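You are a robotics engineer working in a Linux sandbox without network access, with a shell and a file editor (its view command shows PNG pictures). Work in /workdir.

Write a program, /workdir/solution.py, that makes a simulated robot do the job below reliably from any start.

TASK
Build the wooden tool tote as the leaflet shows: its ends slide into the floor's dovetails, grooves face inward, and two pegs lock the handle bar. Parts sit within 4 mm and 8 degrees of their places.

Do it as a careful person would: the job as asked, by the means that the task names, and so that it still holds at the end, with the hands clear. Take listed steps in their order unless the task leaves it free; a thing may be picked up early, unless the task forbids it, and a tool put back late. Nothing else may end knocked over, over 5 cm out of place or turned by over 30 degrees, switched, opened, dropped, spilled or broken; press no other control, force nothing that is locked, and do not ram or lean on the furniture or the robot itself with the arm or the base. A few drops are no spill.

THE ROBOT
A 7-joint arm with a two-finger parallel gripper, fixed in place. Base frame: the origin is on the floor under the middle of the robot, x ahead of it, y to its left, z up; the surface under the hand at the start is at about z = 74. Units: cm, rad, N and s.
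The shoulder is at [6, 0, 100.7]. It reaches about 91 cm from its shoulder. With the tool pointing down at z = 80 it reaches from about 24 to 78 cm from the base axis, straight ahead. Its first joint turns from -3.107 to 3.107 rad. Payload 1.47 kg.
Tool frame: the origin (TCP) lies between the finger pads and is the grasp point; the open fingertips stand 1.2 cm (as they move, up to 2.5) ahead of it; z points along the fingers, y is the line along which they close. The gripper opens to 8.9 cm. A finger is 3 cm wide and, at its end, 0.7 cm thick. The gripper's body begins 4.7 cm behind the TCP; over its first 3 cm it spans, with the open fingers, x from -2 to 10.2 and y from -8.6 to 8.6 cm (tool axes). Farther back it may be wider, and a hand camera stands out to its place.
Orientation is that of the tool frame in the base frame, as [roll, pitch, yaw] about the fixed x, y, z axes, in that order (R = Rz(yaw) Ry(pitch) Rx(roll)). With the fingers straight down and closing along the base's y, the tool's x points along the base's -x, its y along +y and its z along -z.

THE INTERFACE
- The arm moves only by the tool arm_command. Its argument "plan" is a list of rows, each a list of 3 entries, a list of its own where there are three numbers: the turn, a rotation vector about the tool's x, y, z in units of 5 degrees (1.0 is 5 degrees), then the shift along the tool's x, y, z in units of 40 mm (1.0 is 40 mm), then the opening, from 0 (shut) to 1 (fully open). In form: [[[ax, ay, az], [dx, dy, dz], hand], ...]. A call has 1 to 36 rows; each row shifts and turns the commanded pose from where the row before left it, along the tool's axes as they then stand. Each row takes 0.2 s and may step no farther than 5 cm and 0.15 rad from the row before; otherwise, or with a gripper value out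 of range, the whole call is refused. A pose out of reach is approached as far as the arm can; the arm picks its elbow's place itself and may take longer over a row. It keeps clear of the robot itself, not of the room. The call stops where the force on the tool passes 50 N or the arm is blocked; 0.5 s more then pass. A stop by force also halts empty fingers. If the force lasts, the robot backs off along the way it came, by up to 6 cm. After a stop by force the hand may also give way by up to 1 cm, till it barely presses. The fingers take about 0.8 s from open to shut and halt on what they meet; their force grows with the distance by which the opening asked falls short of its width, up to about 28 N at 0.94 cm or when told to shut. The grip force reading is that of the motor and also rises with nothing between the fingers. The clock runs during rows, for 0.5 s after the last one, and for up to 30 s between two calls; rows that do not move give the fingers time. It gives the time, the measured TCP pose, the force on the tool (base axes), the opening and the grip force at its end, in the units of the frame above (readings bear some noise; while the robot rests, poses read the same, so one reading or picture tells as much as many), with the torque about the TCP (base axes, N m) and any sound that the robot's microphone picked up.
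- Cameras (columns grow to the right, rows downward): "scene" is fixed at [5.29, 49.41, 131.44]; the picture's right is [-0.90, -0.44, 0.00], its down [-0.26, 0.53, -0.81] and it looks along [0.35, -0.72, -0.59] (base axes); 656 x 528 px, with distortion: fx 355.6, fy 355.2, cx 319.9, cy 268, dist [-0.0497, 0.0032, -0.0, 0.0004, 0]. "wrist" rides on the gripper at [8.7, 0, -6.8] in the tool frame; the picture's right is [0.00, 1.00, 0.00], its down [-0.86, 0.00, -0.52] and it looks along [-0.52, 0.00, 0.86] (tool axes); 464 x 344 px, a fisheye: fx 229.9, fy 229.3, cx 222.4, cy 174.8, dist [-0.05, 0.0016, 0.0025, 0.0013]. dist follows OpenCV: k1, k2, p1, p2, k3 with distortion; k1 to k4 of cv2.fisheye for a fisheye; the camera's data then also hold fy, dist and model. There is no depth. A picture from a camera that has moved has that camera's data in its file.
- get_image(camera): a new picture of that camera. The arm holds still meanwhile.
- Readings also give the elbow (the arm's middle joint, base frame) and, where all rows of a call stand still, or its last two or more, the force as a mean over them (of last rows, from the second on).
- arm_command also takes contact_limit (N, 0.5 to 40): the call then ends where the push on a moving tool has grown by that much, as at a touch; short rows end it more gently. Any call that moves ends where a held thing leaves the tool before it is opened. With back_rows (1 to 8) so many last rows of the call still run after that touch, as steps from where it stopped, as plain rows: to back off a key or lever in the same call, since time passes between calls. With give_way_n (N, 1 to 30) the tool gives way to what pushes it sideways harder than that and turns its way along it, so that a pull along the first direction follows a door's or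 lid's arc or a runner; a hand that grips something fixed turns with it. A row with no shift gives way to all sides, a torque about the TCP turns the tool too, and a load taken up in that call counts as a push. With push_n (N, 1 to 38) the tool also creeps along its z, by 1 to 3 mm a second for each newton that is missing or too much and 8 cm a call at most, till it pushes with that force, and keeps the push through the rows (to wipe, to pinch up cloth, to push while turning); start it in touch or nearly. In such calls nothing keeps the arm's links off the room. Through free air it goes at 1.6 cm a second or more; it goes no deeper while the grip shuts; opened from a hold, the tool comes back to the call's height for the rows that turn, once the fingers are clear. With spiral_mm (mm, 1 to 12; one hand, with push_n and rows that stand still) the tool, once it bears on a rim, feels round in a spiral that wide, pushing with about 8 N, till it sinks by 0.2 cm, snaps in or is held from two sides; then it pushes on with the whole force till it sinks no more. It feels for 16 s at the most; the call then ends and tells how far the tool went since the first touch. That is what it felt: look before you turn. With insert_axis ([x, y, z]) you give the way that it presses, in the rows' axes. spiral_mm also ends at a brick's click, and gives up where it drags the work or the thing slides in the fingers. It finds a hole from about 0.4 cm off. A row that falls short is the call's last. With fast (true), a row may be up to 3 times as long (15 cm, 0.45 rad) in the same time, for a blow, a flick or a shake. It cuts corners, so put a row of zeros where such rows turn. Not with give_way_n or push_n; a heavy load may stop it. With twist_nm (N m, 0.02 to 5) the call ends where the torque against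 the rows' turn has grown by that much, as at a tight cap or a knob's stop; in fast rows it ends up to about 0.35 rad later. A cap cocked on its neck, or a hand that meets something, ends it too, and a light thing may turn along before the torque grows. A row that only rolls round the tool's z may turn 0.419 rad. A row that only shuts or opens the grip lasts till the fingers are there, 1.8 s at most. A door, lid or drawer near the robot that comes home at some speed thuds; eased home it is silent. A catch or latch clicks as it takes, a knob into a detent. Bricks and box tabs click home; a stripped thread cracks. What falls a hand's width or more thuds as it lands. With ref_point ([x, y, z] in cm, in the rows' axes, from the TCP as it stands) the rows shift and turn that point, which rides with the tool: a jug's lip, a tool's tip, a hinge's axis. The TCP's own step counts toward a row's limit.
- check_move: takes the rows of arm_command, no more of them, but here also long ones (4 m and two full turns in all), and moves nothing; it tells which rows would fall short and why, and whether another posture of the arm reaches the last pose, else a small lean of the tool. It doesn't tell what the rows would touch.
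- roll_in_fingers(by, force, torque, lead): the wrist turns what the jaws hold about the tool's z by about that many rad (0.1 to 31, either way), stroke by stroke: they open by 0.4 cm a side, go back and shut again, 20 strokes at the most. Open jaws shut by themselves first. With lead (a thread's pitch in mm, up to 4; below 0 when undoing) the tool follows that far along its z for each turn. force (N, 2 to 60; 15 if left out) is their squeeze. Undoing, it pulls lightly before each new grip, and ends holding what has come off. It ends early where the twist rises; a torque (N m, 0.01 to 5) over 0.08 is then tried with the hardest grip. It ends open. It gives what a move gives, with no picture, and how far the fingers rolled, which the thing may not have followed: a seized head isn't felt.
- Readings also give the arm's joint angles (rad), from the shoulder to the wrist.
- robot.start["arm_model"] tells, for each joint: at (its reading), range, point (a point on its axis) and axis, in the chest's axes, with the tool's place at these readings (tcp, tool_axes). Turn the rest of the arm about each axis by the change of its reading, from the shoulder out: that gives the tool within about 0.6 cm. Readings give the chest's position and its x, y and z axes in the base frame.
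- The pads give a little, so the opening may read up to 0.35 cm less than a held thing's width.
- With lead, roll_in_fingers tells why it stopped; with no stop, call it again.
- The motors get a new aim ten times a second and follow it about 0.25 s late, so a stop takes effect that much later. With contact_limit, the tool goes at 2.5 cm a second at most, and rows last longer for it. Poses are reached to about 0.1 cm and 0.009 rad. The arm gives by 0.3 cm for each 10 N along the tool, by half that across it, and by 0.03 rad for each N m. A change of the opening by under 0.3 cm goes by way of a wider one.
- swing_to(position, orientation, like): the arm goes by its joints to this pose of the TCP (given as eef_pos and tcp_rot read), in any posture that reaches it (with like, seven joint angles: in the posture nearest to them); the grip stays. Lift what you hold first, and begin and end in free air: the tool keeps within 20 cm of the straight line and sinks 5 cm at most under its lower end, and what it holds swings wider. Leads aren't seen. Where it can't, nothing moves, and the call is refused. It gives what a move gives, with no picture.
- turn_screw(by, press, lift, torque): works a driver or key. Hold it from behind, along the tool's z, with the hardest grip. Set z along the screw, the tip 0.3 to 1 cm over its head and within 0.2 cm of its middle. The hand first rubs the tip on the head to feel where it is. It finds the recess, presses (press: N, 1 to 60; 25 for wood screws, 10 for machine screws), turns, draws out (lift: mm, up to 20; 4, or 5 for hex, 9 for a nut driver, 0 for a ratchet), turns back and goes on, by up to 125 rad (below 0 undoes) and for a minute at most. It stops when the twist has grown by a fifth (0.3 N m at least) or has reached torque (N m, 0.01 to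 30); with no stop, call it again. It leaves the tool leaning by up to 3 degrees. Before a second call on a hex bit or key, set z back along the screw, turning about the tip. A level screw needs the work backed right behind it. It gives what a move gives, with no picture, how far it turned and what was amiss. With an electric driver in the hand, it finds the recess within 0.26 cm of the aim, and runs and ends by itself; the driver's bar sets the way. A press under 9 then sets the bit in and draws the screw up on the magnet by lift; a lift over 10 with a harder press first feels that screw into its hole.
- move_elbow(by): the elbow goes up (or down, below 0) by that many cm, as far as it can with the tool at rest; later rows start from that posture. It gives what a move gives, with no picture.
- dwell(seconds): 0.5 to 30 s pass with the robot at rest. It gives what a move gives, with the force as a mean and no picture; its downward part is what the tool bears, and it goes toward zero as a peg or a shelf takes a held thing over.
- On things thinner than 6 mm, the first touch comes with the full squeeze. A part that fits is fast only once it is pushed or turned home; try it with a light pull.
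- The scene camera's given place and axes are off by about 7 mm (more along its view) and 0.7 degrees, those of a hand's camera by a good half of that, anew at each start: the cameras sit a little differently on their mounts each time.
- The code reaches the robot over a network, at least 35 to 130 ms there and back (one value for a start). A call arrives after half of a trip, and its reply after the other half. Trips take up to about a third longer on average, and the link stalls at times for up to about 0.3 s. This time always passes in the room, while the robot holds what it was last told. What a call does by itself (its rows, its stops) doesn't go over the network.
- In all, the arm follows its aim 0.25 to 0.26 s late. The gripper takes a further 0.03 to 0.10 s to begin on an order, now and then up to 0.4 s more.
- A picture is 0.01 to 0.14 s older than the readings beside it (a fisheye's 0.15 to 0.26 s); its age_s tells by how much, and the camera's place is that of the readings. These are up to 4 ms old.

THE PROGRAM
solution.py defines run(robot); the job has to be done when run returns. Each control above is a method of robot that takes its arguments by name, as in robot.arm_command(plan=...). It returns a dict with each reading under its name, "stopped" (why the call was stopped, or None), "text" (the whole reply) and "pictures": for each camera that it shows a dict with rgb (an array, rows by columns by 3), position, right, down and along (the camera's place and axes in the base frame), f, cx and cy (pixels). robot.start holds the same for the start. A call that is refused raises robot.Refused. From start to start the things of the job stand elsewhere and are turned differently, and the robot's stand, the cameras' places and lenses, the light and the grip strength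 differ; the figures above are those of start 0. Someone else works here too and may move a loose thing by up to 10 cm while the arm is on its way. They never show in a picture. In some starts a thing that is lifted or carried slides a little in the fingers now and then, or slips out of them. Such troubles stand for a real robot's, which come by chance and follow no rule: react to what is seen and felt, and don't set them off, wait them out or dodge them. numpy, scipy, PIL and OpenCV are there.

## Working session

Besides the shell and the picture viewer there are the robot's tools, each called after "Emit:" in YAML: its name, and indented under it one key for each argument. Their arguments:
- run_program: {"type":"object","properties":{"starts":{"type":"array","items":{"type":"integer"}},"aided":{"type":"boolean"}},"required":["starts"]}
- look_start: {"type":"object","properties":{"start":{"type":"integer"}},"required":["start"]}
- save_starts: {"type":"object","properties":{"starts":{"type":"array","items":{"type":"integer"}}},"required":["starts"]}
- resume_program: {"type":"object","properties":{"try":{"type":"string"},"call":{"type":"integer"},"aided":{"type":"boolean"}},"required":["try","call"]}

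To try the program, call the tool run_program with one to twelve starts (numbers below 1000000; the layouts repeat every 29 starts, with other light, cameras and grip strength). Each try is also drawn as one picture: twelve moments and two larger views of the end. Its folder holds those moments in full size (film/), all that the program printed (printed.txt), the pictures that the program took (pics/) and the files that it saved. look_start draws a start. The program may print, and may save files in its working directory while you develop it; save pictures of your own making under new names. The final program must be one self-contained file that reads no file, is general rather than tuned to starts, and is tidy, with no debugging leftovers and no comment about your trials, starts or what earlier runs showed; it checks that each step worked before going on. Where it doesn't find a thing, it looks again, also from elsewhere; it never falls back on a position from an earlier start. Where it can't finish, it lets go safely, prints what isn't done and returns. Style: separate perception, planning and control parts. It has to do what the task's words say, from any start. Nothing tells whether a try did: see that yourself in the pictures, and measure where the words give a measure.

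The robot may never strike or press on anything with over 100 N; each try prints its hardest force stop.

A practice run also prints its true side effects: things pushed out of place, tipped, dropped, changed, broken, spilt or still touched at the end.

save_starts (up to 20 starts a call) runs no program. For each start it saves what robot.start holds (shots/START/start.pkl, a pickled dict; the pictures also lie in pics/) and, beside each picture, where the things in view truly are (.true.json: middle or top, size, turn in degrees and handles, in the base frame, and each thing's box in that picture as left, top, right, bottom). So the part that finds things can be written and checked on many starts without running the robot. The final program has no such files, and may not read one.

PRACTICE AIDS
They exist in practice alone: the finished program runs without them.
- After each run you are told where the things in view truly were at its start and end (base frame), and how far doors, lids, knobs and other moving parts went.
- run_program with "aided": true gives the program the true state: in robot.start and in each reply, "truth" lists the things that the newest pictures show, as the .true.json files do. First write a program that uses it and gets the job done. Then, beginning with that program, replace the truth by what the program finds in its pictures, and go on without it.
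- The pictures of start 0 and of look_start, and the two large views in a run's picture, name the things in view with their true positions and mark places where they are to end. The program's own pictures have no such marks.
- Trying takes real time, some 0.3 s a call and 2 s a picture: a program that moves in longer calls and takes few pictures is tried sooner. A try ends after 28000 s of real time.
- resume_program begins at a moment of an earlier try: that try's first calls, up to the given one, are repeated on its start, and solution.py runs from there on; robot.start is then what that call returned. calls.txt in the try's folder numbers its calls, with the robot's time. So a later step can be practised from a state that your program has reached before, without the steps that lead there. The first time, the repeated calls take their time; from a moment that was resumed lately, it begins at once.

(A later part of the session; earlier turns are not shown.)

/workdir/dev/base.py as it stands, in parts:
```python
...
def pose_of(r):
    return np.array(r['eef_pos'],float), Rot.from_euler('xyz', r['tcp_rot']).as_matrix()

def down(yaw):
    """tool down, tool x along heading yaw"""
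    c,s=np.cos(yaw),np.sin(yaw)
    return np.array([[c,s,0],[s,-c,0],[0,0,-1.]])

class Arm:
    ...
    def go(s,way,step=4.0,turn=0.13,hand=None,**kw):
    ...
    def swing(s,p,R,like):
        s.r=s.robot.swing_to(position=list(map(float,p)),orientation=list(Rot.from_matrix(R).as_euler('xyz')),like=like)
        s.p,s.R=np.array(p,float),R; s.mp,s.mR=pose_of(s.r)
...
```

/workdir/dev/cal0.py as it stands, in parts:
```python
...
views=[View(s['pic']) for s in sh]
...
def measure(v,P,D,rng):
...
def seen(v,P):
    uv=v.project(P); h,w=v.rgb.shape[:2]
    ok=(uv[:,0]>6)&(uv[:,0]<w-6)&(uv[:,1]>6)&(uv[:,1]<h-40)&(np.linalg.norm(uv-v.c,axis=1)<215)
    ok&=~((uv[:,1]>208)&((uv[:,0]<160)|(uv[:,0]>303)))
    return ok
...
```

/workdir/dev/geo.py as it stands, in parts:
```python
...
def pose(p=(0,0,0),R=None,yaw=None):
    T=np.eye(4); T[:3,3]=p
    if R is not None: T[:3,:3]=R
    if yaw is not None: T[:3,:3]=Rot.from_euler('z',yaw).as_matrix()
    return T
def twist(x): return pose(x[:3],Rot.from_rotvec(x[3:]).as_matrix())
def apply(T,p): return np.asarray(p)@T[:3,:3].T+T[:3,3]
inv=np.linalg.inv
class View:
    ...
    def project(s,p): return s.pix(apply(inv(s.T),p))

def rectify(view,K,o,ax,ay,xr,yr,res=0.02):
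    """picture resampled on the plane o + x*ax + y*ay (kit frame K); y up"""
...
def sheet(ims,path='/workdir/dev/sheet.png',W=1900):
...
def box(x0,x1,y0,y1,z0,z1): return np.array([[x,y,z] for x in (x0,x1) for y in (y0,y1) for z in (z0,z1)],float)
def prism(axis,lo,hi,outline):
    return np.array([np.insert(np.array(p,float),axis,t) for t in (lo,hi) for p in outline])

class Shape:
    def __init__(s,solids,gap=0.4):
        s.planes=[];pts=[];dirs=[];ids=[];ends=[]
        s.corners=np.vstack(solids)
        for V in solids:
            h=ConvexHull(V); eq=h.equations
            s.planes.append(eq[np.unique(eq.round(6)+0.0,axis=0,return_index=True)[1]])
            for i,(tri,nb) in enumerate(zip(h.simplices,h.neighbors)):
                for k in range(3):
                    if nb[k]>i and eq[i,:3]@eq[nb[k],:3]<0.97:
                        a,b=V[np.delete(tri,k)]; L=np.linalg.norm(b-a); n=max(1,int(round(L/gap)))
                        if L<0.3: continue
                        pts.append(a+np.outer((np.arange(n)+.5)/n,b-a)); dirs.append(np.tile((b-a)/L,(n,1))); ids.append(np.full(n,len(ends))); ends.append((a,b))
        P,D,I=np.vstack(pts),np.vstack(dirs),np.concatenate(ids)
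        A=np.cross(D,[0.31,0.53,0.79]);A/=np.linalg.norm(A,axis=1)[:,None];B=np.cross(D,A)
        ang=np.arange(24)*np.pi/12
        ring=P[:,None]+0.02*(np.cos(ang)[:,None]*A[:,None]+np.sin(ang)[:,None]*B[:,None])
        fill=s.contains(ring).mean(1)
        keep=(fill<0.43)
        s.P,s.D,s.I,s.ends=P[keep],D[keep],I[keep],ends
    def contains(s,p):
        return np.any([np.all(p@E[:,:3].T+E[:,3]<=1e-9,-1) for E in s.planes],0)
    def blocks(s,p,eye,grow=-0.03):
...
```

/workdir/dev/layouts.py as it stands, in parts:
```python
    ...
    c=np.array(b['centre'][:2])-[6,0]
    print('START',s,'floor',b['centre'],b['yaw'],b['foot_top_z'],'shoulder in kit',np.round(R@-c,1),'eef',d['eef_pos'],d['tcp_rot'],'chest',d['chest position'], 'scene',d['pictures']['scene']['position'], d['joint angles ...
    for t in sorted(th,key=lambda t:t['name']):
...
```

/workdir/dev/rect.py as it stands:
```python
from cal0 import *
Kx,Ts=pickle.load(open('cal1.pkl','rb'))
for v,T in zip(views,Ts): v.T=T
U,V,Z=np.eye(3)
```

View /workdir/dev/sheet.png

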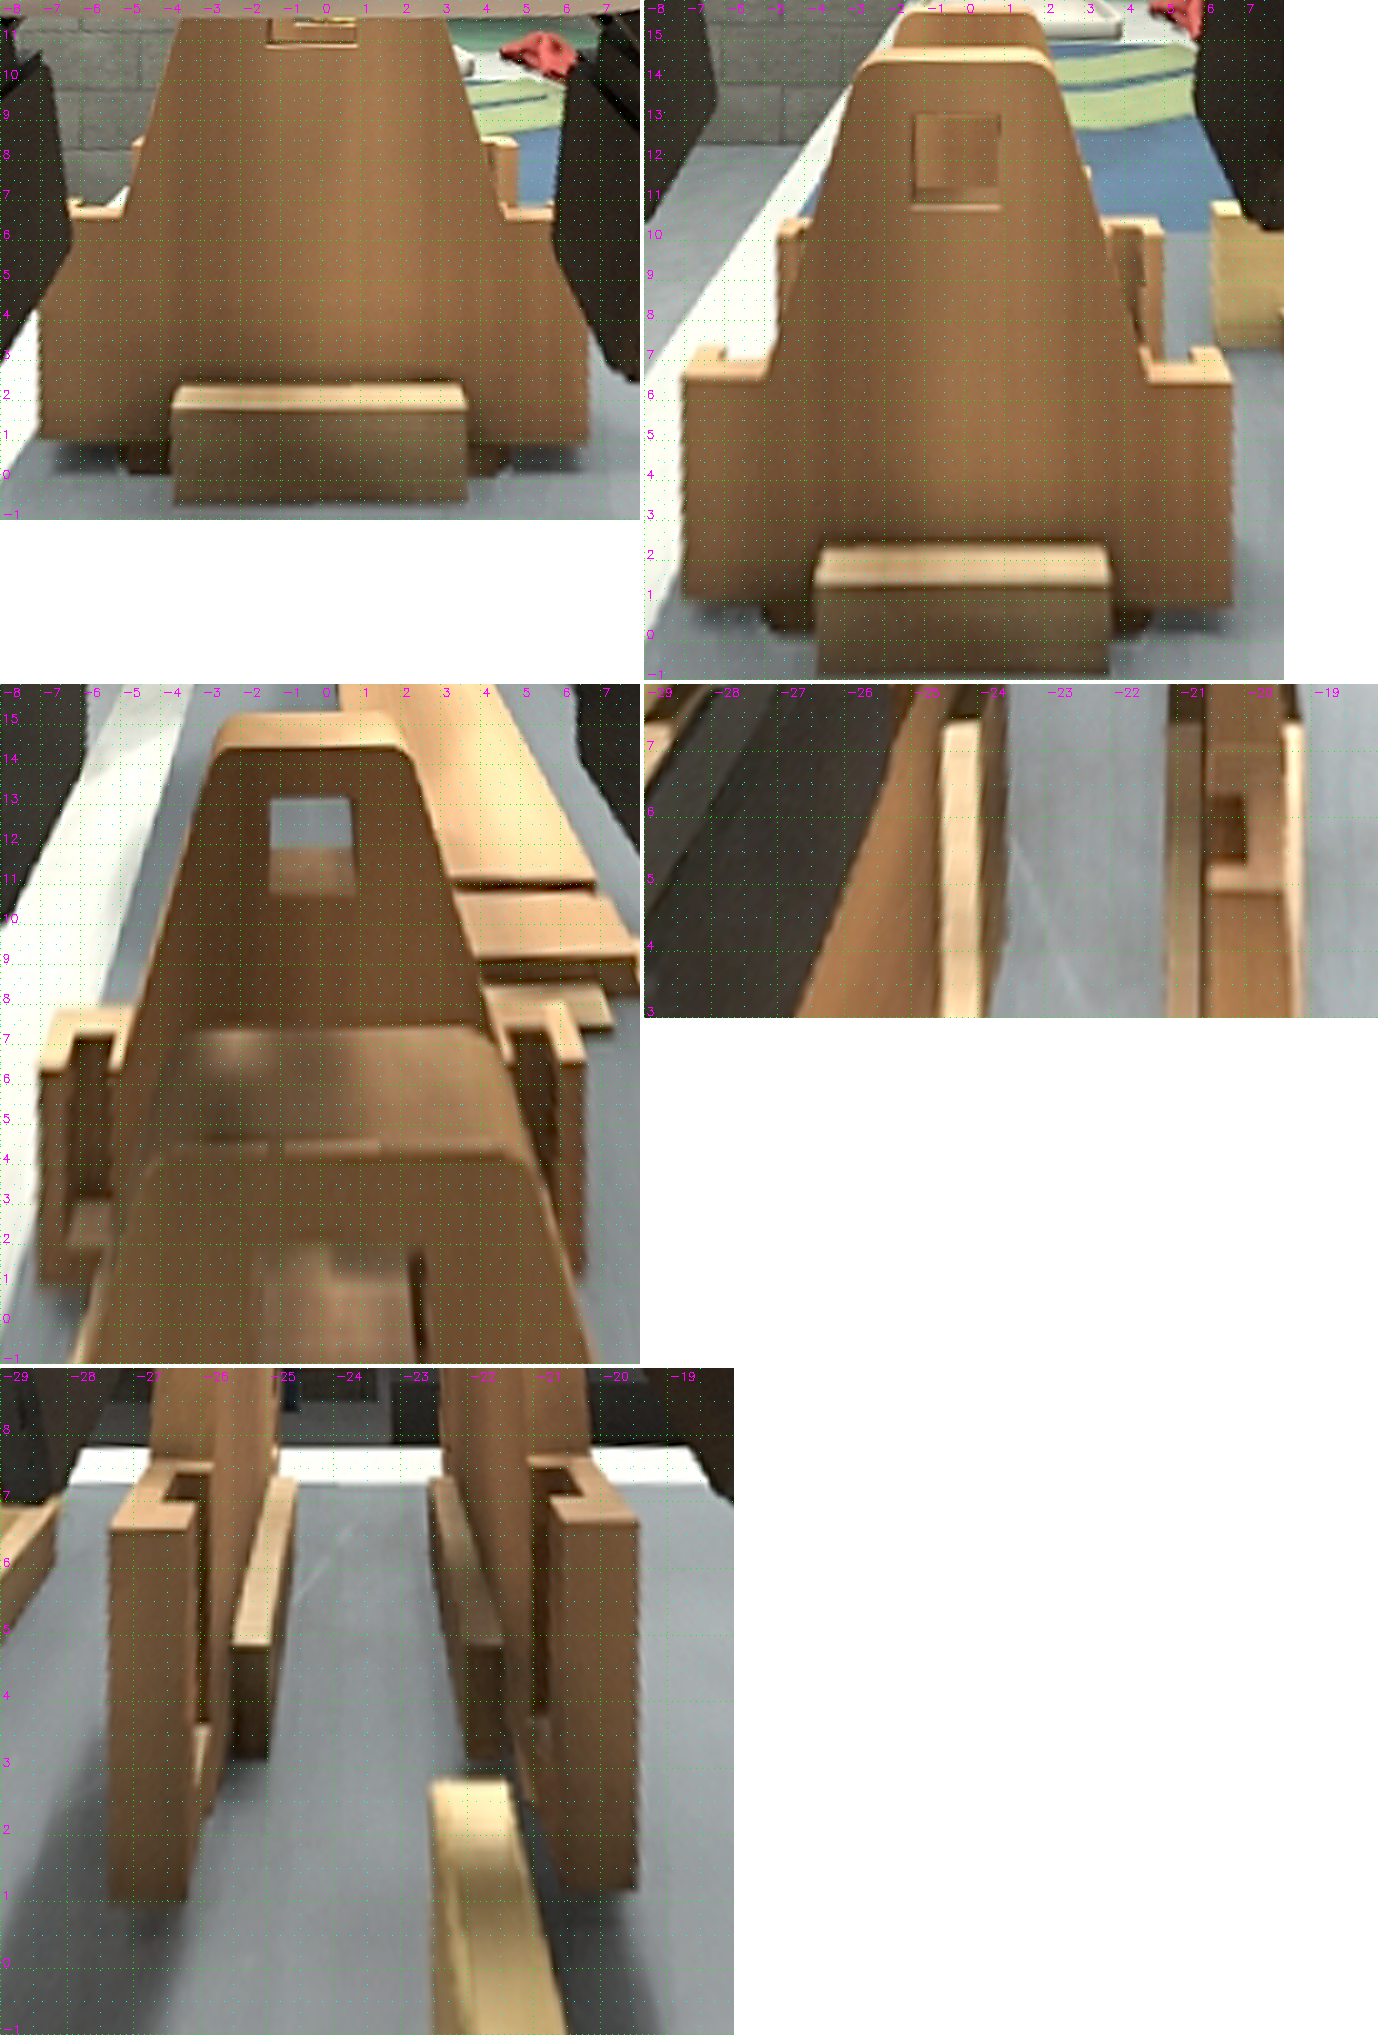

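```bash
cd /workdir/dev; python3 - <<'E'
from rect import *
sheet([rectify(views[18],Kx,(24.4,6,0),V,Z,(-3,3),(-.5,6),0.015),rectify(views[17],Kx,(30.4,6,0),V,Z,(-3,3),(-.5,6),0.015),rectify(views[16],Kx,(28,6,2.4),U,V,(-6,6),(-3,2.5),0.015),
rectify(views[19],Kx,(28,7.2,0),U,Z,(-6,6),(-.5,6),0.015),rectify(views[4],Kx,(0,0,3.2),U,V,(8,16),(10,13.6),0.0125),rectify(views[6],Kx,(0,0,3.2),U,V,(-16,-8),(10,13.6),0.0125),
rectify(views[11],Kx,(27,-6.3,7.2),U,V,(-12,0.8),(-1.2,1.2),0.0125),rectify(views[7],Kx,(0,0,1.8),U,V,(-15,-10),(2,6.5),0.0125),rectify(views[6],Kx,(0,5,0),U,Z,(-15,-10),(-.5,2.5),0.0125)])
E
```

```text
(no output)
```

View /workdir/dev/sheet.png

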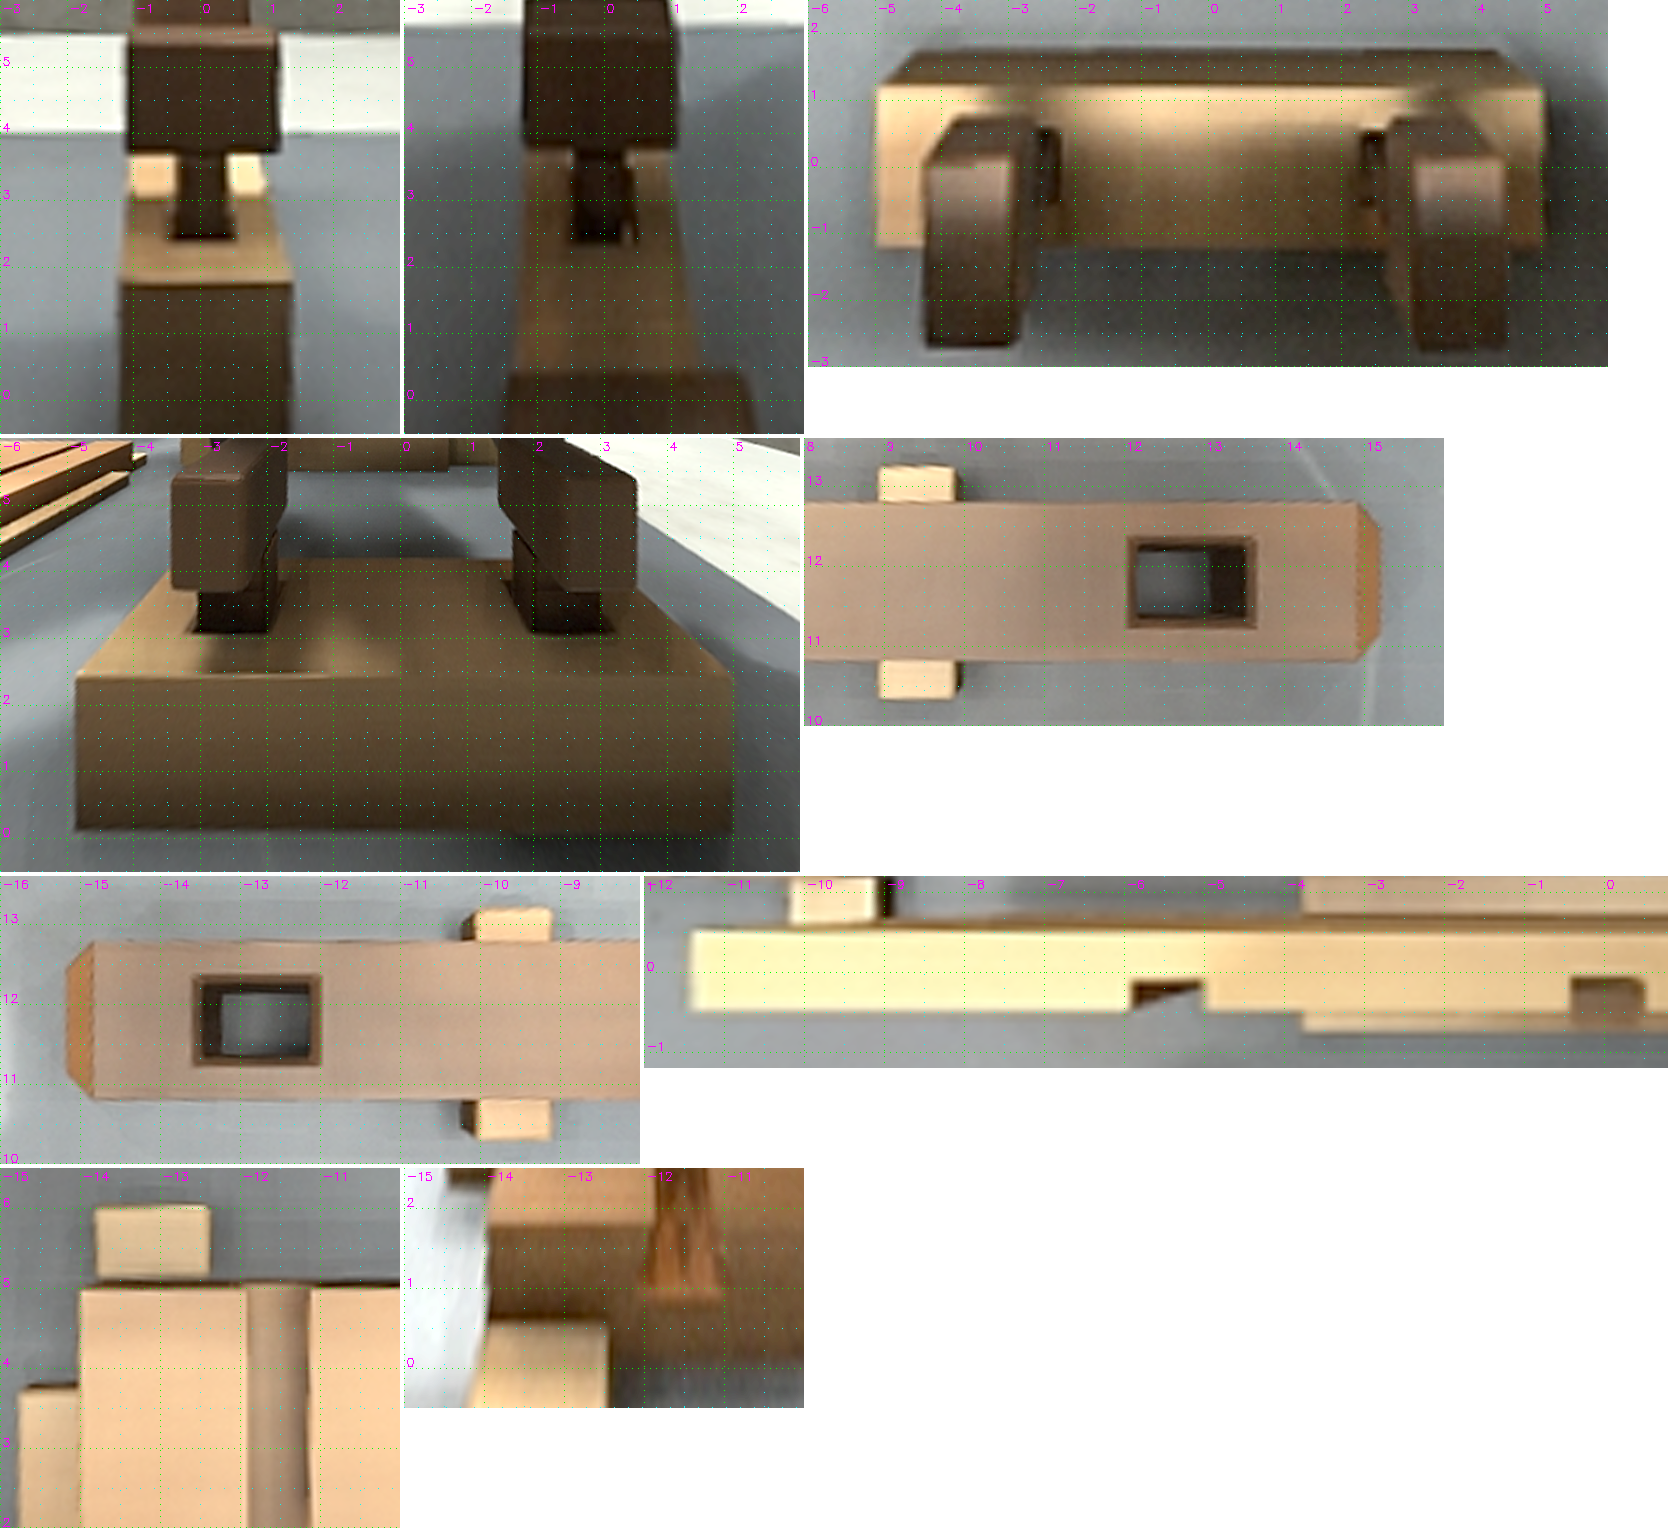

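```bash
cd /workdir/dev; python3 - <<'E'
s=open('geo.py').read()
s=s.replace("ids=[];ends=[]","ids=[];ends=[];src=[];base=0")
s=s.replace("ends.append((a,b))","ends.append((a,b)); ia,ib=np.delete(tri,k)+base; src.append(np.c_[np.full(n,ia),np.full(n,ib),(np.arange(n)+.5)/n])")
s=s.replace("        P,D,I=np.vstack(pts)","            base+=len(V)\n        P,D,I=np.vstack(pts)")
s=s.replace("I[keep],ends\n","I[keep],ends; s.src=np.vstack(src)[keep]\n")
open('geo.py','w').write(s)
E
cat > dims.py <<'E'
from cal0 import *
from scipy.sparse import lil_matrix
D0=dict(fl=14,fw=5,fh=1.8,slot=11.5,mouth=.38,sb=.55,sz=.9,
 sv0=5.05,sv1=5.85,su0=12.4,su1=14,sh=.8,eu0=14.05,eu1=14.85,ev=3.5,eh=.8,
 ru=9,rw=.6,rl=1.8,rh=1.2,pl=5,pw=1.2,ph=2.4,
 gap=.08,rt=.6,rle=3.5,rhe=2.4,rls=4,rhs=2.4,rld=3,rhd=1.8,
 et=.6,ew=6.9,e0=.9,e1=6.5,e2=14.5,g0=5.02,g1=6.18,gd=.6,gz=1.9,t0=4.8,t1=2.3,hw=1.08,h0=10.8,h1=13.05,tl=4.9,
 sl=11.45,sl2=10.85,st=.5,sht=7.2,sn=2.7,dg=5.5,dw=.47,dd=.4,
 dt=.4,dl=5.45,dh=5.7,bl=15.3,bw=1,bc=.3,hu=12.8,hl=.8,hb=.57,kw=.6,kl=1.2,k0=3.3,k1=5,ks=.4,bdl=39,bdw=15)
def mirror(S,ax):
    m=np.ones(3);m[ax]=-1; return S+[s*m for s in S]
def solids(d):
    class p:pass
    p.__dict__
    g=type('g',(),d)
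    floor=[box(-g.fl,g.fl,-g.fw,g.fw,0,g.sz),prism(1,-g.fw,g.fw,[(-g.slot+g.sb,g.sz),(g.slot-g.sb,g.sz),(g.slot-g.mouth,g.fh),(-g.slot+g.mouth,g.fh)])]+mirror([prism(1,-g.fw,g.fw,[(g.slot+g.sb,g.sz),(g.fl,g.sz),(g.fl,g.fh),(g.slot+g.mouth,g.fh)])],0)
    board=[box(-g.bdl,g.bdl,-g.bdw,g.bdw,-1.2,0)]+mirror(mirror([box(g.su0,g.su1,g.sv0,g.sv1,0,g.sh)],1)+[box(g.eu0,g.eu1,-g.ev,g.ev,0,g.eh),box(g.ru-g.rw,g.ru+g.rw,11.8-g.rl,11.8+g.rl,0,g.rh)],0)+[box(28-g.pl,28+g.pl,6-g.pw,6+g.pw,0,g.ph)]
    for u in (-20,-26.8): board+=[s+[u,-7,0] for s in mirror([box(.6+g.gap,.6+g.gap+g.rt,-g.rle,g.rle,0,g.rhe)],0)]
    for u,v in [(-33.5,-7),(-22.5,8.5),(-30,8.5)]: board+=[s+[u,v,0] for s in mirror([box(.4+g.gap,.4+g.gap+g.rt,-g.rld,g.rld,0,g.rhd)],0)]
    for v in (-12.5,-6.3): board+=[s+[27,v,0] for s in mirror([box(-g.rls,g.rls,.5+g.gap,.5+g.gap+g.rt,0,g.rhs)],1)]
    w=lambda z: g.t0+(g.t1-g.t0)*(z-g.e1)/(g.e2-g.e1)
    t=g.et
    end=[box(-.35,.35,-g.tl,g.tl,0,g.e0),box(-t,t,-g.ew,g.ew,g.e0,g.gz),box(-t,t,-g.g0,g.g0,g.gz,g.e1),prism(0,-t,t,[(-g.t0,g.e1),(g.t0,g.e1),(w(g.h0),g.h0),(-w(g.h0),g.h0)]),prism(0,-t,t,[(-w(g.h1),g.h1),(w(g.h1),g.h1),(g.t1,g.e2),(-g.t1,g.e2)])]+mirror([box(-t,t,g.g1,g.ew,g.gz,g.e1),box(-t+g.gd,t,g.g0,g.g1,g.gz,g.e1),prism(0,-t,t,[(g.hw,g.h0),(w(g.h0),g.h0),(w(g.h1),g.h1),(g.hw,g.h1)])],1)
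    y=g.st-g.dd
    side=[box(-g.sl2,g.sl2,-g.st,y,0,g.sht)]+mirror([box(g.sl2,g.sl,-g.st,g.st,g.sn,g.sht),box(g.dw,g.dg-g.dw,y,g.st,0,g.sht),box(g.dg+g.dw,g.sl2,y,g.st,0,g.sht)],0)
    div=[box(-g.dt,g.dt,-g.dl,g.dl,0,g.dh)]
    b=g.bw
    bar=[box(-g.hu+g.hl,g.hu-g.hl,-b,b,-b,b)]+mirror(mirror([box(g.hu-g.hl,g.hu+g.hl,g.hb,b,-b,b)],1)+[np.vstack([box(g.hu+g.hl,g.bl-g.bc,-b,b,-b,b),box(g.bl,g.bl,-b+g.bc,b-g.bc,-b+g.bc,b-g.bc)[:4]])],0)
    peg=[box(-g.kw,g.kw,-g.ks,g.ks,0,g.k0),box(-g.kw,g.kw,-g.kl,g.kl,g.k0,g.k1)]
    return dict(board=board,floor=floor,end=end,side=side,div=div,bar=bar,peg=peg)
pi=np.pi
B=[('board',pose()),('floor',pose()),('end',pose([-20,-7,0])),('end',pose([-26.8,-7,0],yaw=pi)),('side',pose([27,-12.5,0])),('side',pose([27,-6.3,0],yaw=pi)),('div',pose([-33.5,-7,0])),('div',pose([-22.5,8.5,0])),('div',pose([-30,8.5,0])),('bar',pose([0,11.8,2.2])),('peg',pose([25,6,.4])),('peg',pose([31,6,.4])),('end',pose([-20,-7,0]))]
if __name__=='__main__':
    Kx,Ts=pickle.load(open('cal1.pkl','rb'))
    names=list(D0); nd=len(names); nb=len(B); nv=len(views)
    x=np.zeros(nd+6*nb+6*nv+1); d0=np.array([D0[k] for k in names],float)
    def unpack(x):
        d=dict(zip(names,d0+x[:nd])); Tb=[Kx@T@twist(x[nd+6*i:nd+6*i+6]) for i,(_,T) in enumerate(B)]
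        for j,v in enumerate(views): v.T=Ts[j]@twist(x[nd+6*nb+6*j:][:6])
        return d,Tb
    sig=np.r_[np.full(nd,.3),np.full(6,1e-4),np.tile([.1,.1,.01,.005,.005,.01],nb-2),[.3,.3,.01,.02,.02,.02],np.tile([.05,.05,.05,.003,.003,.003],nv),1]
    for rng in (8,6,4,3,2,2):
        d,Tb=unpack(x); S={k:Shape(s) for k,s in solids(d).items()}; M=[]
        for j,v in enumerate(views):
            act=[i for i in range(nb) if i!=(2 if j>=23 else 12)]
            for i in act:
                s=S[B[i][0]]; P=apply(Tb[i],s.P); ok=seen(v,P)&(apply(inv(Kx),P)[:,2]>-.1)&(np.linalg.norm(P-v.T[:3,3],axis=1)<28)
                idx=np.flatnonzero(ok)
                for k in act:
                    if len(idx): I=inv(Tb[k]); idx=idx[~S[B[k][0]].blocks(apply(I,P[idx]),apply(I,v.T[:3,3]),-0.01)]
                if len(idx)==0: continue
                m,n,ok=measure(v,P[idx],s.D[idx]@Tb[i][:3,:3].T,rng); M.append((j,i,s.src[idx][ok],m[ok],n[ok]))
        def res(x):
            d,Tb=unpack(x); V={k:np.vstack(s) for k,s in solids(d).items()}; out=[]
            for j,i,src,m,n in M:
                W=V[B[i][0]]; P=W[src[:,0].astype(int)]*(1-src[:,2:])+W[src[:,1].astype(int)]*src[:,2:]
                out.append(((views[j].project(apply(Tb[i],P))-m)*n).sum(1))
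            return np.concatenate(out)
        r0=res(x); J=np.empty((len(r0),len(x)),np.float32)
        for k in range(len(x)):
            e=np.zeros(len(x));e[k]=1e-4; J[:,k]=(res(x+e)-r0)/1e-4
        dx=np.zeros(len(x))
        for it in range(15):
            r=r0+J@dx; w=1/(1+(r/(rng/6))**2)/1.0**2
            H=(J.T*w)@J+np.diag(1/sig**2); dx=-np.linalg.solve(H,(J.T*w)@r0+x/sig**2)
        x=x+dx; print(rng,len(r0),np.median(abs(r)),flush=True)
    d,Tb=unpack(x); sd=np.sqrt(np.diag(np.linalg.inv(H)))
    print(', '.join('%s=%.3f%s'%(k,d[k],'?' if sd[i]>.02 else '') for i,k in enumerate(names)))
    for i in range(nb): print(B[i][0],x[nd+6*i:nd+6*i+6].round(3))
    pickle.dump((d,Tb,[v.T for v in views]),open('dims.pkl','wb'))
E
time python3 dims.py
```

```text
8 19683 0.3436778707210994
6 19968 0.29063881050400614
4 19684 0.2447438151039547
3 19442 0.22236854729639727
2 19249 0.19776544556148315
2 19318 0.1914668006689772
fl=13.978, fw=4.992, fh=1.785, slot=11.490, mouth=0.379, sb=0.650?, sz=0.870?, sv0=5.095, sv1=6.041, su0=12.430, su1=13.962, sh=0.676, eu0=14.083, eu1=15.023, ev=3.473, eh=0.672, ru=8.996, rw=0.576, rl=1.776, rh=1.173?, pl=4.982, pw=1.196, ph=2.372, gap=0.097, rt=0.746, rle=3.479, rhe=2.365, rls=4.224?, rhs=2.202, rld=2.969, rhd=1.756, et=0.592, ew=6.882, e0=0.921, e1=6.571, e2=14.483, g0=5.048, g1=6.181, gd=0.614, gz=2.022?, t0=4.801, t1=2.381, hw=1.079, h0=10.803, h1=13.163?, tl=4.900?, sl=11.428, sl2=10.824, st=0.489, sht=7.203, sn=2.756?, dg=5.502, dw=0.475, dd=0.394, dt=0.389, dl=5.450, dh=5.656, bl=15.273, bw=0.991, bc=0.319, hu=12.803, hl=0.787, hb=0.566, kw=0.564, kl=1.170, k0=3.259, k1=4.948, ks=0.423, bdl=38.972, bdw=14.997
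board [ 0.  0. -0.  0.  0. -0.]
floor [-0.001 -0.     0.01  -0.001  0.    -0.   ]
end [ 0.019 -0.185  0.    -0.     0.001 -0.01 ]
end [-0.008 -0.012 -0.    -0.    -0.001 -0.001]
side [-0.012 -0.004 -0.006  0.     0.001 -0.   ]
side [ 0.007 -0.046  0.009 -0.001 -0.    -0.001]
div [ 0.034  0.011  0.004  0.001 -0.     0.001]
div [-0.018 -0.007 -0.003 -0.001  0.006  0.001]
div [ 0.006 -0.006  0.004 -0.     0.004 -0.001]
bar [0.004 0.001 0.006 0.001 0.    0.001]
peg [ 0.015  0.004 -0.    -0.001  0.    -0.003]
peg [ 0.016 -0.018 -0.    -0.     0.001  0.003]
end [ 0.016 -0.197 -0.002  0.001  0.    -0.011]
real	0m39.041s
user	0m45.416s
sys	0m1.921s
```

```bash
cd /workdir; cat > dev/exp1.py <<'E'
def run(robot):
    a=Arm(robot); log={}
    def rec(k):
        a.mp,a.mR=pose_of(a.r)
        log.setdefault(k,[]).append(np.r_[a.p,a.mp,Rot.from_matrix(a.mR@a.R.T).as_rotvec(),a.r['joint angles'],a.r['t']])
    a.swing([42,5,106],down(0),[0.1,-0.4,0,2.1,0,1.3,0.1])
    c=np.array([44.5,-8,90.])
    a.go([(c,None)]); 
    for i in range(6): a.r=robot.dwell(seconds=1.0); rec('dwell')
    for ax in range(3):
        e=np.eye(3)[ax]
        for d in [1]*12+[-1]*12:
            a.go([(a.p+0.03*d*e,None)]); rec('ax%d'%ax)
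    rng=np.random.default_rng(0)
    for i in range(10):
        q=c+rng.uniform(-3,3,3)
        a.go([(q,None)]); rec('plain')
        a.r=robot.dwell(seconds=1.0); rec('plain_dwell')
        way=[]
        for k in range(8):
            g=(-0.7)**k
            way.append((q+g*np.array([.3,.3,.3]),Rot.from_rotvec(g*np.array([.01,.01,.01])).as_matrix()@down(0)))
        a.go(way+[(q,down(0))]*2); rec('dither')
        a.go([(q+[0,0,0.5],None)]); a.go([(q,None)],step=0.05); rec('slow')
    pickle.dump(log,open('log.pkl','wb'))
E
cat dev/base.py dev/exp1.py > solution.py
```

```text
(no output)
```

Emit:
run_program:
  starts: [0]

```text
start 0: the program ran to its end; ended at 154 s after 130 calls; force stops 0; side effects: none; picture: runs/009_start0/film.png
truly, at the start (base frame, cm): tote end middle [37.5, 20.0, 82.4], turned -90.0 degrees; tote side middle [32.0, -27.0, 78.8], turned -90.0 degrees; oak peg middle [50.5, -25.0, 78.1], turned -90.0 degrees; tote end middle [37.5, 26.8, 82.4], turned 90.0 degrees; tote side middle [38.2, -27.0, 78.8], turned 90.0 degrees; oak peg middle [50.5, -31.0, 78.1], turned -90.0 degrees; tote divider middle [37.5, 33.5, 78.0], turned -90.0 degrees; tote divider middle [53.0, 22.5, 78.0], turned -90.0 degrees; tote divider middle [53.0, 30.0, 78.0], turned -90.0 degrees; oak handle bar middle [56.3, 0.0, 77.4], turned -90.0 degrees; tote floor middle [44.5, 0.0, 76.1], turned -90.0 degrees; tote board middle [44.5, 0.0, 75.8], turned -90.0 degrees
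truly, at the end (base frame, cm): tote end middle [37.5, 20.0, 82.4], turned -90.0 degrees; tote side middle [32.0, -27.0, 78.8], turned -90.0 degrees; oak peg middle [50.5, -25.0, 78.1], turned -90.0 degrees; tote end middle [37.5, 26.8, 82.4], turned 90.0 degrees; tote side middle [38.2, -27.0, 78.8], turned 90.0 degrees; oak peg middle [50.5, -31.0, 78.1], turned -90.0 degrees; tote divider middle [37.5, 33.5, 78.0], turned -90.0 degrees; tote divider middle [53.0, 22.5, 78.0], turned -90.0 degrees; tote divider middle [53.0, 30.0, 78.0], turned -90.0 degrees; oak handle bar middle [56.3, 0.0, 77.4], turned -90.0 degrees; tote floor middle [44.5, 0.0, 76.1], turned -90.0 degrees; tote board middle [44.5, 0.0, 75.8], turned -90.0 degrees; tote leaflet middle [73.9, -9.0, 87.3], turned -97.0 degrees
```

```bash
cd /workdir; python3 - <<'E'
import pickle,numpy as np
np.set_printoptions(linewidth=200,suppress=True)
L=pickle.load(open('runs/009_start0/log.pkl','rb'))
for k in ('dwell','ax0','ax1'):
    A=np.array(L[k]); print(k)
    for r in A: print((r[:3]-[44.5,-8,90]).round(2),(r[3:6]-r[:3]).round(2),(r[6:9]*1000).round(0),(np.degrees(r[9:16])-np.degrees(A[0,9:16])).round(1))
for k in ('ax2','plain','plain_dwell','dither','slow'):
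    A=np.array(L[k]); e=np.c_[A[:,3:6]-A[:,:3],A[:,6:9]*1000]; print(k,'mean',e.mean(0).round(3),'sd',e.std(0).round(3))
E
```

```text
dwell
[0. 0. 0.] [ 0.1   0.09 -0.03] [-4.  0. -3.] [0. 0. 0. 0. 0. 0. 0.]
[0. 0. 0.] [ 0.1   0.09 -0.03] [-4.  0. -3.] [0. 0. 0. 0. 0. 0. 0.]
[0. 0. 0.] [ 0.1   0.09 -0.03] [-4.  0. -3.] [0. 0. 0. 0. 0. 0. 0.]
[0. 0. 0.] [ 0.1   0.09 -0.03] [-4.  0. -3.] [0. 0. 0. 0. 0. 0. 0.]
[0. 0. 0.] [ 0.1   0.09 -0.03] [-4.  0. -3.] [0. 0. 0. 0. 0. 0. 0.]
[0. 0. 0.] [ 0.1   0.09 -0.03] [-4.  0. -3.] [0. 0. 0. 0. 0. 0. 0.]
ax0
[0.03 0.   0.  ] [ 0.07  0.09 -0.03] [-4.  0. -3.] [0. 0. 0. 0. 0. 0. 0.]
[0.06 0.   0.  ] [ 0.04  0.09 -0.03] [-4.  0. -3.] [0. 0. 0. 0. 0. 0. 0.]
[0.09 0.   0.  ] [0.05 0.01 0.  ] [-4.  0. -3.] [ 0.   0.1 -0.1 -0.2  0.1  0.  -0.2]
[0.12 0.   0.  ] [0.03 0.03 0.  ] [-4.  0. -3.] [ 0.   0.1 -0.1 -0.2  0.1  0.  -0.1]
[0.15 0.   0.  ] [-0.    0.02  0.  ] [-4.  0. -3.] [ 0.   0.1 -0.1 -0.2  0.1  0.  -0.1]
[0.18 0.   0.  ] [-0.03  0.03  0.  ] [-4.  0. -3.] [ 0.   0.1 -0.1 -0.2  0.1  0.  -0.1]
[0.21 0.   0.  ] [-0.06  0.03  0.  ] [-4.  0. -3.] [ 0.   0.1 -0.1 -0.2  0.1  0.  -0.1]
[0.24 0.   0.  ] [ 0.04 -0.04 -0.03] [-4.  0. -3.] [ 0.   0.5 -0.1 -0.5  0.2  0.  -0.3]
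[0.27 0.   0.  ] [ 0.02 -0.04  0.  ] [-4. -2. -3.] [ 0.   0.4 -0.1 -0.5  0.2  0.  -0.3]
[0.3 0.  0. ] [-0.01 -0.04 -0.01] [-4.  0. -3.] [ 0.   0.4 -0.1 -0.5  0.2  0.  -0.3]
[0.33 0.   0.  ] [ 0.05  0.01 -0.03] [-4.  0. -3.] [ 0.   0.6 -0.1 -0.6  0.2  0.  -0.2]
[0.36 0.   0.  ] [ 0.03  0.01 -0.02] [-4.  0. -3.] [ 0.   0.6 -0.1 -0.6  0.2  0.  -0.2]
[0.33 0.   0.  ] [ 0.06  0.01 -0.02] [-4.  0. -3.] [ 0.   0.6 -0.1 -0.6  0.2  0.  -0.2]
[0.3 0.  0. ] [-0.02  0.04  0.02] [-4. -2. -3.] [ 0.   0.3  0.  -0.4  0.1  0.  -0.2]
[0.27 0.   0.  ] [-0.09  0.    0.01] [-4. -2. -3.] [-0.1  0.1 -0.1 -0.2  0.1  0.  -0.2]
[0.24 0.   0.  ] [-0.06  0.    0.  ] [-4.  0. -3.] [-0.1  0.2 -0.1 -0.2  0.1  0.  -0.2]
[0.21 0.   0.  ] [-0.03  0.    0.  ] [-4.  0. -3.] [-0.1  0.2 -0.1 -0.2  0.1  0.  -0.2]
[0.18 0.   0.  ] [-0.  0.  0.] [-4.  0. -3.] [-0.1  0.2 -0.1 -0.2  0.1  0.  -0.2]
[0.15 0.   0.  ] [0.03 0.   0.  ] [-4.  0. -3.] [-0.1  0.2 -0.1 -0.2  0.1  0.  -0.2]
[0.12 0.   0.  ] [0.06 0.   0.  ] [-4.  0. -3.] [-0.1  0.2 -0.1 -0.2  0.1  0.  -0.2]
[0.09 0.   0.  ] [ 0.1   0.   -0.12] [-4.  0. -3.] [-0.1  0.3 -0.1 -0.1  0.1 -0.2 -0.2]
[0.06 0.   0.  ] [ 0.01 -0.05 -0.11] [-4. -2. -3.] [-0.1  0.1 -0.1  0.   0.  -0.2 -0.2]
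[0.03 0.   0.  ] [0.01 0.06 0.01] [-4. -2. -3.] [-0.1 -0.2  0.   0.1  0.   0.  -0.1]
[0. 0. 0.] [ 0.03  0.06 -0.02] [-4.  0. -3.] [-0.1 -0.1  0.   0.1  0.   0.  -0.1]
ax1
[0.   0.03 0.  ] [-0.06 -0.03 -0.01] [-4. -2. -3.] [0. 0. 0. 0. 0. 0. 0.]
[0.   0.06 0.  ] [-0.05 -0.05 -0.01] [-4.  0. -3.] [0.  0.  0.1 0.  0.  0.  0. ]
[0.   0.09 0.  ] [ 0.04 -0.02 -0.01] [-4.  0. -3.] [ 0.   0.2  0.1 -0.2  0.1  0.   0. ]
[0.   0.12 0.  ] [ 0.03 -0.06 -0.02] [-4.  0. -3.] [ 0.   0.2  0.1 -0.1  0.1  0.   0. ]
[0.   0.15 0.  ] [-0.01 -0.01  0.  ] [-4.  0. -1.] [0.1 0.1 0.2 0.  0.1 0.  0.2]
[0.   0.18 0.  ] [-0.01 -0.05  0.  ] [-4.  0. -3.] [0.1 0.1 0.2 0.  0.1 0.  0.1]
[0.   0.21 0.  ] [-0.01 -0.08  0.  ] [-4.  0. -3.] [0.1 0.1 0.2 0.  0.1 0.  0.1]
[0.   0.24 0.  ] [-0.01 -0.11  0.  ] [-4.  0. -3.] [0.1 0.1 0.2 0.  0.1 0.  0.1]
[0.   0.27 0.  ] [0.04 0.02 0.  ] [-4.  0. -1.] [ 0.2  0.1  0.3 -0.1  0.1  0.   0.3]
[0.  0.3 0. ] [ 0.04 -0.02  0.  ] [-4.  0. -3.] [ 0.1  0.1  0.3 -0.1  0.1  0.   0.3]
[0.   0.33 0.  ] [ 0.04 -0.05  0.  ] [-4.  0. -3.] [ 0.1  0.1  0.3 -0.1  0.1  0.   0.3]
[0.   0.36 0.  ] [0.02 0.01 0.02] [-4.  0. -3.] [0.2 0.  0.4 0.  0.1 0.  0.5]
[0.   0.33 0.  ] [ 0.03 -0.03  0.  ] [-4. -2. -3.] [ 0.1  0.1  0.3 -0.1  0.1  0.   0.3]
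[0.  0.3 0. ] [0.03 0.01 0.  ] [-4.  0. -3.] [ 0.1  0.1  0.3 -0.1  0.1  0.   0.3]
[0.   0.27 0.  ] [0.03 0.04 0.  ] [-4.  0. -3.] [ 0.1  0.1  0.3 -0.1  0.1  0.   0.3]
[0.   0.24 0.  ] [ 0.08 -0.06 -0.12] [-4.  0. -3.] [ 0.1  0.3  0.2 -0.1  0.2 -0.2  0.2]
[0.   0.21 0.  ] [ 0.08 -0.01 -0.11] [-4. -2. -3.] [ 0.1  0.3  0.2 -0.1  0.2 -0.2  0.2]
[0.   0.18 0.  ] [-0.03 -0.04  0.01] [-4. -2. -3.] [0.  0.  0.2 0.  0.1 0.  0.2]
[0.   0.15 0.  ] [-0.03 -0.    0.  ] [-4.  0. -3.] [0.1 0.1 0.2 0.  0.1 0.  0.2]
[0.   0.12 0.  ] [-0.03  0.03  0.  ] [-4.  0. -3.] [0.1 0.1 0.2 0.  0.1 0.  0.2]
[0.   0.09 0.  ] [-0.03  0.06  0.  ] [-4.  0. -3.] [0.1 0.1 0.2 0.  0.1 0.  0.2]
[0.   0.06 0.  ] [ 0.02 -0.02  0.01] [-4.  0. -3.] [ 0.   0.2  0.1 -0.2  0.1  0.   0. ]
[0.   0.03 0.  ] [-0.05 -0.01  0.01] [-4.  0. -3.] [0.  0.  0.1 0.  0.  0.  0. ]
[0. 0. 0.] [-0.05  0.03  0.02] [-4.  0. -3.] [0.  0.  0.1 0.  0.  0.  0. ]
ax2 mean [ 0.007  0.018 -0.021 -3.593 -0.328 -2.917] sd [0.02  0.038 0.038 0.001 0.745 0.4  ]
plain mean [-0.005  0.034  0.024 -1.536  1.    -0.502] sd [0.074 0.076 0.075 2.345 2.865 2.2  ]
plain_dwell mean [-0.     0.038  0.022 -1.237  0.6   -0.3  ] sd [0.075 0.072 0.081 1.402 1.357 2.051]
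dither mean [-0.    -0.009  0.008 -1.019  0.8    0.099] sd [0.021 0.051 0.037 1.636 1.537 1.971]
slow mean [ 0.006 -0.041 -0.016 -0.819  1.     0.099] sd [0.034 0.025 0.04  1.417 1.79  1.971]
```

```bash
cd /workdir/dev; python3 - <<'E'
from geo import *
ims=[]
for s in range(29):
    d=pickle.load(open(f'../shots/{s}/start.pkl','rb')); p=d['pictures']['wrist']; v=View(p)
    M=inv(pose(d['eef_pos'],Rot.from_euler('xyz',d['tcp_rot']).as_matrix()))@v.T0
    q=d['pictures']['scene']
    if s<12: print(s,M[:3,3].round(2),M[:3,2].round(3),M[:3,0].round(3),p['rgb'].shape,p['f'],p['cx'],p['cy'],p['model'],p['dist'],p['age_s'],'|',q['rgb'].shape,q['f'],q['model'])
    if s in (2,3,5,12,13,15,16,18,19,24,25,26):
        im=p['rgb'][...,::-1].copy(); cv2.putText(im,str(s),(10,30),0,1,(0,0,255),2); ims.append(im)
sheet(ims)
E
```

```text
0 [ 8.73  0.07 -6.76] [-0.517  0.001  0.856] [ 0.     1.    -0.001] (344, 464, 3) 229.9 222.4 174.8 fisheye [-0.05    0.0016  0.0025  0.0013] 0.216 | (528, 656, 3) 355.6 radial
1 [ 8.56  0.02 -6.75] [-0.518 -0.     0.855] [-0.001  1.    -0.   ] (344, 464, 3) 229.9 222.4 174.8 fisheye [-0.05    0.0016  0.0025  0.0013] 0.192 | (528, 656, 3) 308.7 radial
2 [ 8.75  0.04 -6.75] [-0.517  0.001  0.856] [ 0.001  1.    -0.001] (344, 464, 3) 229.9 222.4 174.8 fisheye [-0.05    0.0016  0.0025  0.0013] 0.2 | (528, 656, 3) 285.0 radial
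3 [ 8.73  0.11 -6.74] [-0.517 -0.002  0.856] [-0.001  1.     0.002] (344, 464, 3) 229.9 222.4 174.8 fisheye [-0.05    0.0016  0.0025  0.0013] 0.167 | (528, 656, 3) 295.6 radial
4 [ 8.56  0.05 -6.79] [-0.516  0.     0.857] [0. 1. 0.] (344, 464, 3) 229.9 222.4 174.8 fisheye [-0.05    0.0016  0.0025  0.0013] 0.199 | (528, 656, 3) 301.6 radial
5 [ 8.7   0.05 -6.79] [-0.517 -0.001  0.856] [-0.001  1.     0.001] (344, 464, 3) 229.9 222.4 174.8 fisheye [-0.05    0.0016  0.0025  0.0013] 0.18 | (528, 656, 3) 299.2 radial
6 [ 8.74  0.04 -6.76] [-0.517  0.001  0.856] [ 0.     1.    -0.001] (344, 464, 3) 229.9 222.4 174.8 fisheye [-0.05    0.0016  0.0025  0.0013] 0.24 | (528, 656, 3) 349.5 radial
7 [ 8.58 -0.08 -6.77] [-0.517  0.001  0.856] [ 0.001  1.    -0.   ] (344, 464, 3) 229.9 222.4 174.8 fisheye [-0.05    0.0016  0.0025  0.0013] 0.23 | (528, 656, 3) 294.5 radial
8 [ 8.76  0.01 -6.76] [-0.516 -0.     0.856] [-0.  1.  0.] (344, 464, 3) 229.9 222.4 174.8 fisheye [-0.05    0.0016  0.0025  0.0013] 0.23 | (528, 656, 3) 348.4 radial
9 [ 8.74 -0.09 -6.75] [-0.517  0.     0.856] [0. 1. 0.] (344, 464, 3) 229.9 222.4 174.8 fisheye [-0.05    0.0016  0.0025  0.0013] 0.221 | (528, 656, 3) 346.0 radial
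10 [ 8.78 -0.03 -6.77] [-0.517 -0.001  0.856] [0.    1.    0.001] (344, 464, 3) 229.9 222.4 174.8 fisheye [-0.05    0.0016  0.0025  0.0013] 0.189 | (528, 656, 3) 305.6 radial
11 [ 8.77 -0.04 -6.73] [-0.518 -0.001  0.856] [0.    1.    0.001] (344, 464, 3) 229.9 222.4 174.8 fisheye [-0.05    0.0016  0.0025  0.0013] 0.202 | (528, 656, 3) 276.3 radial
```

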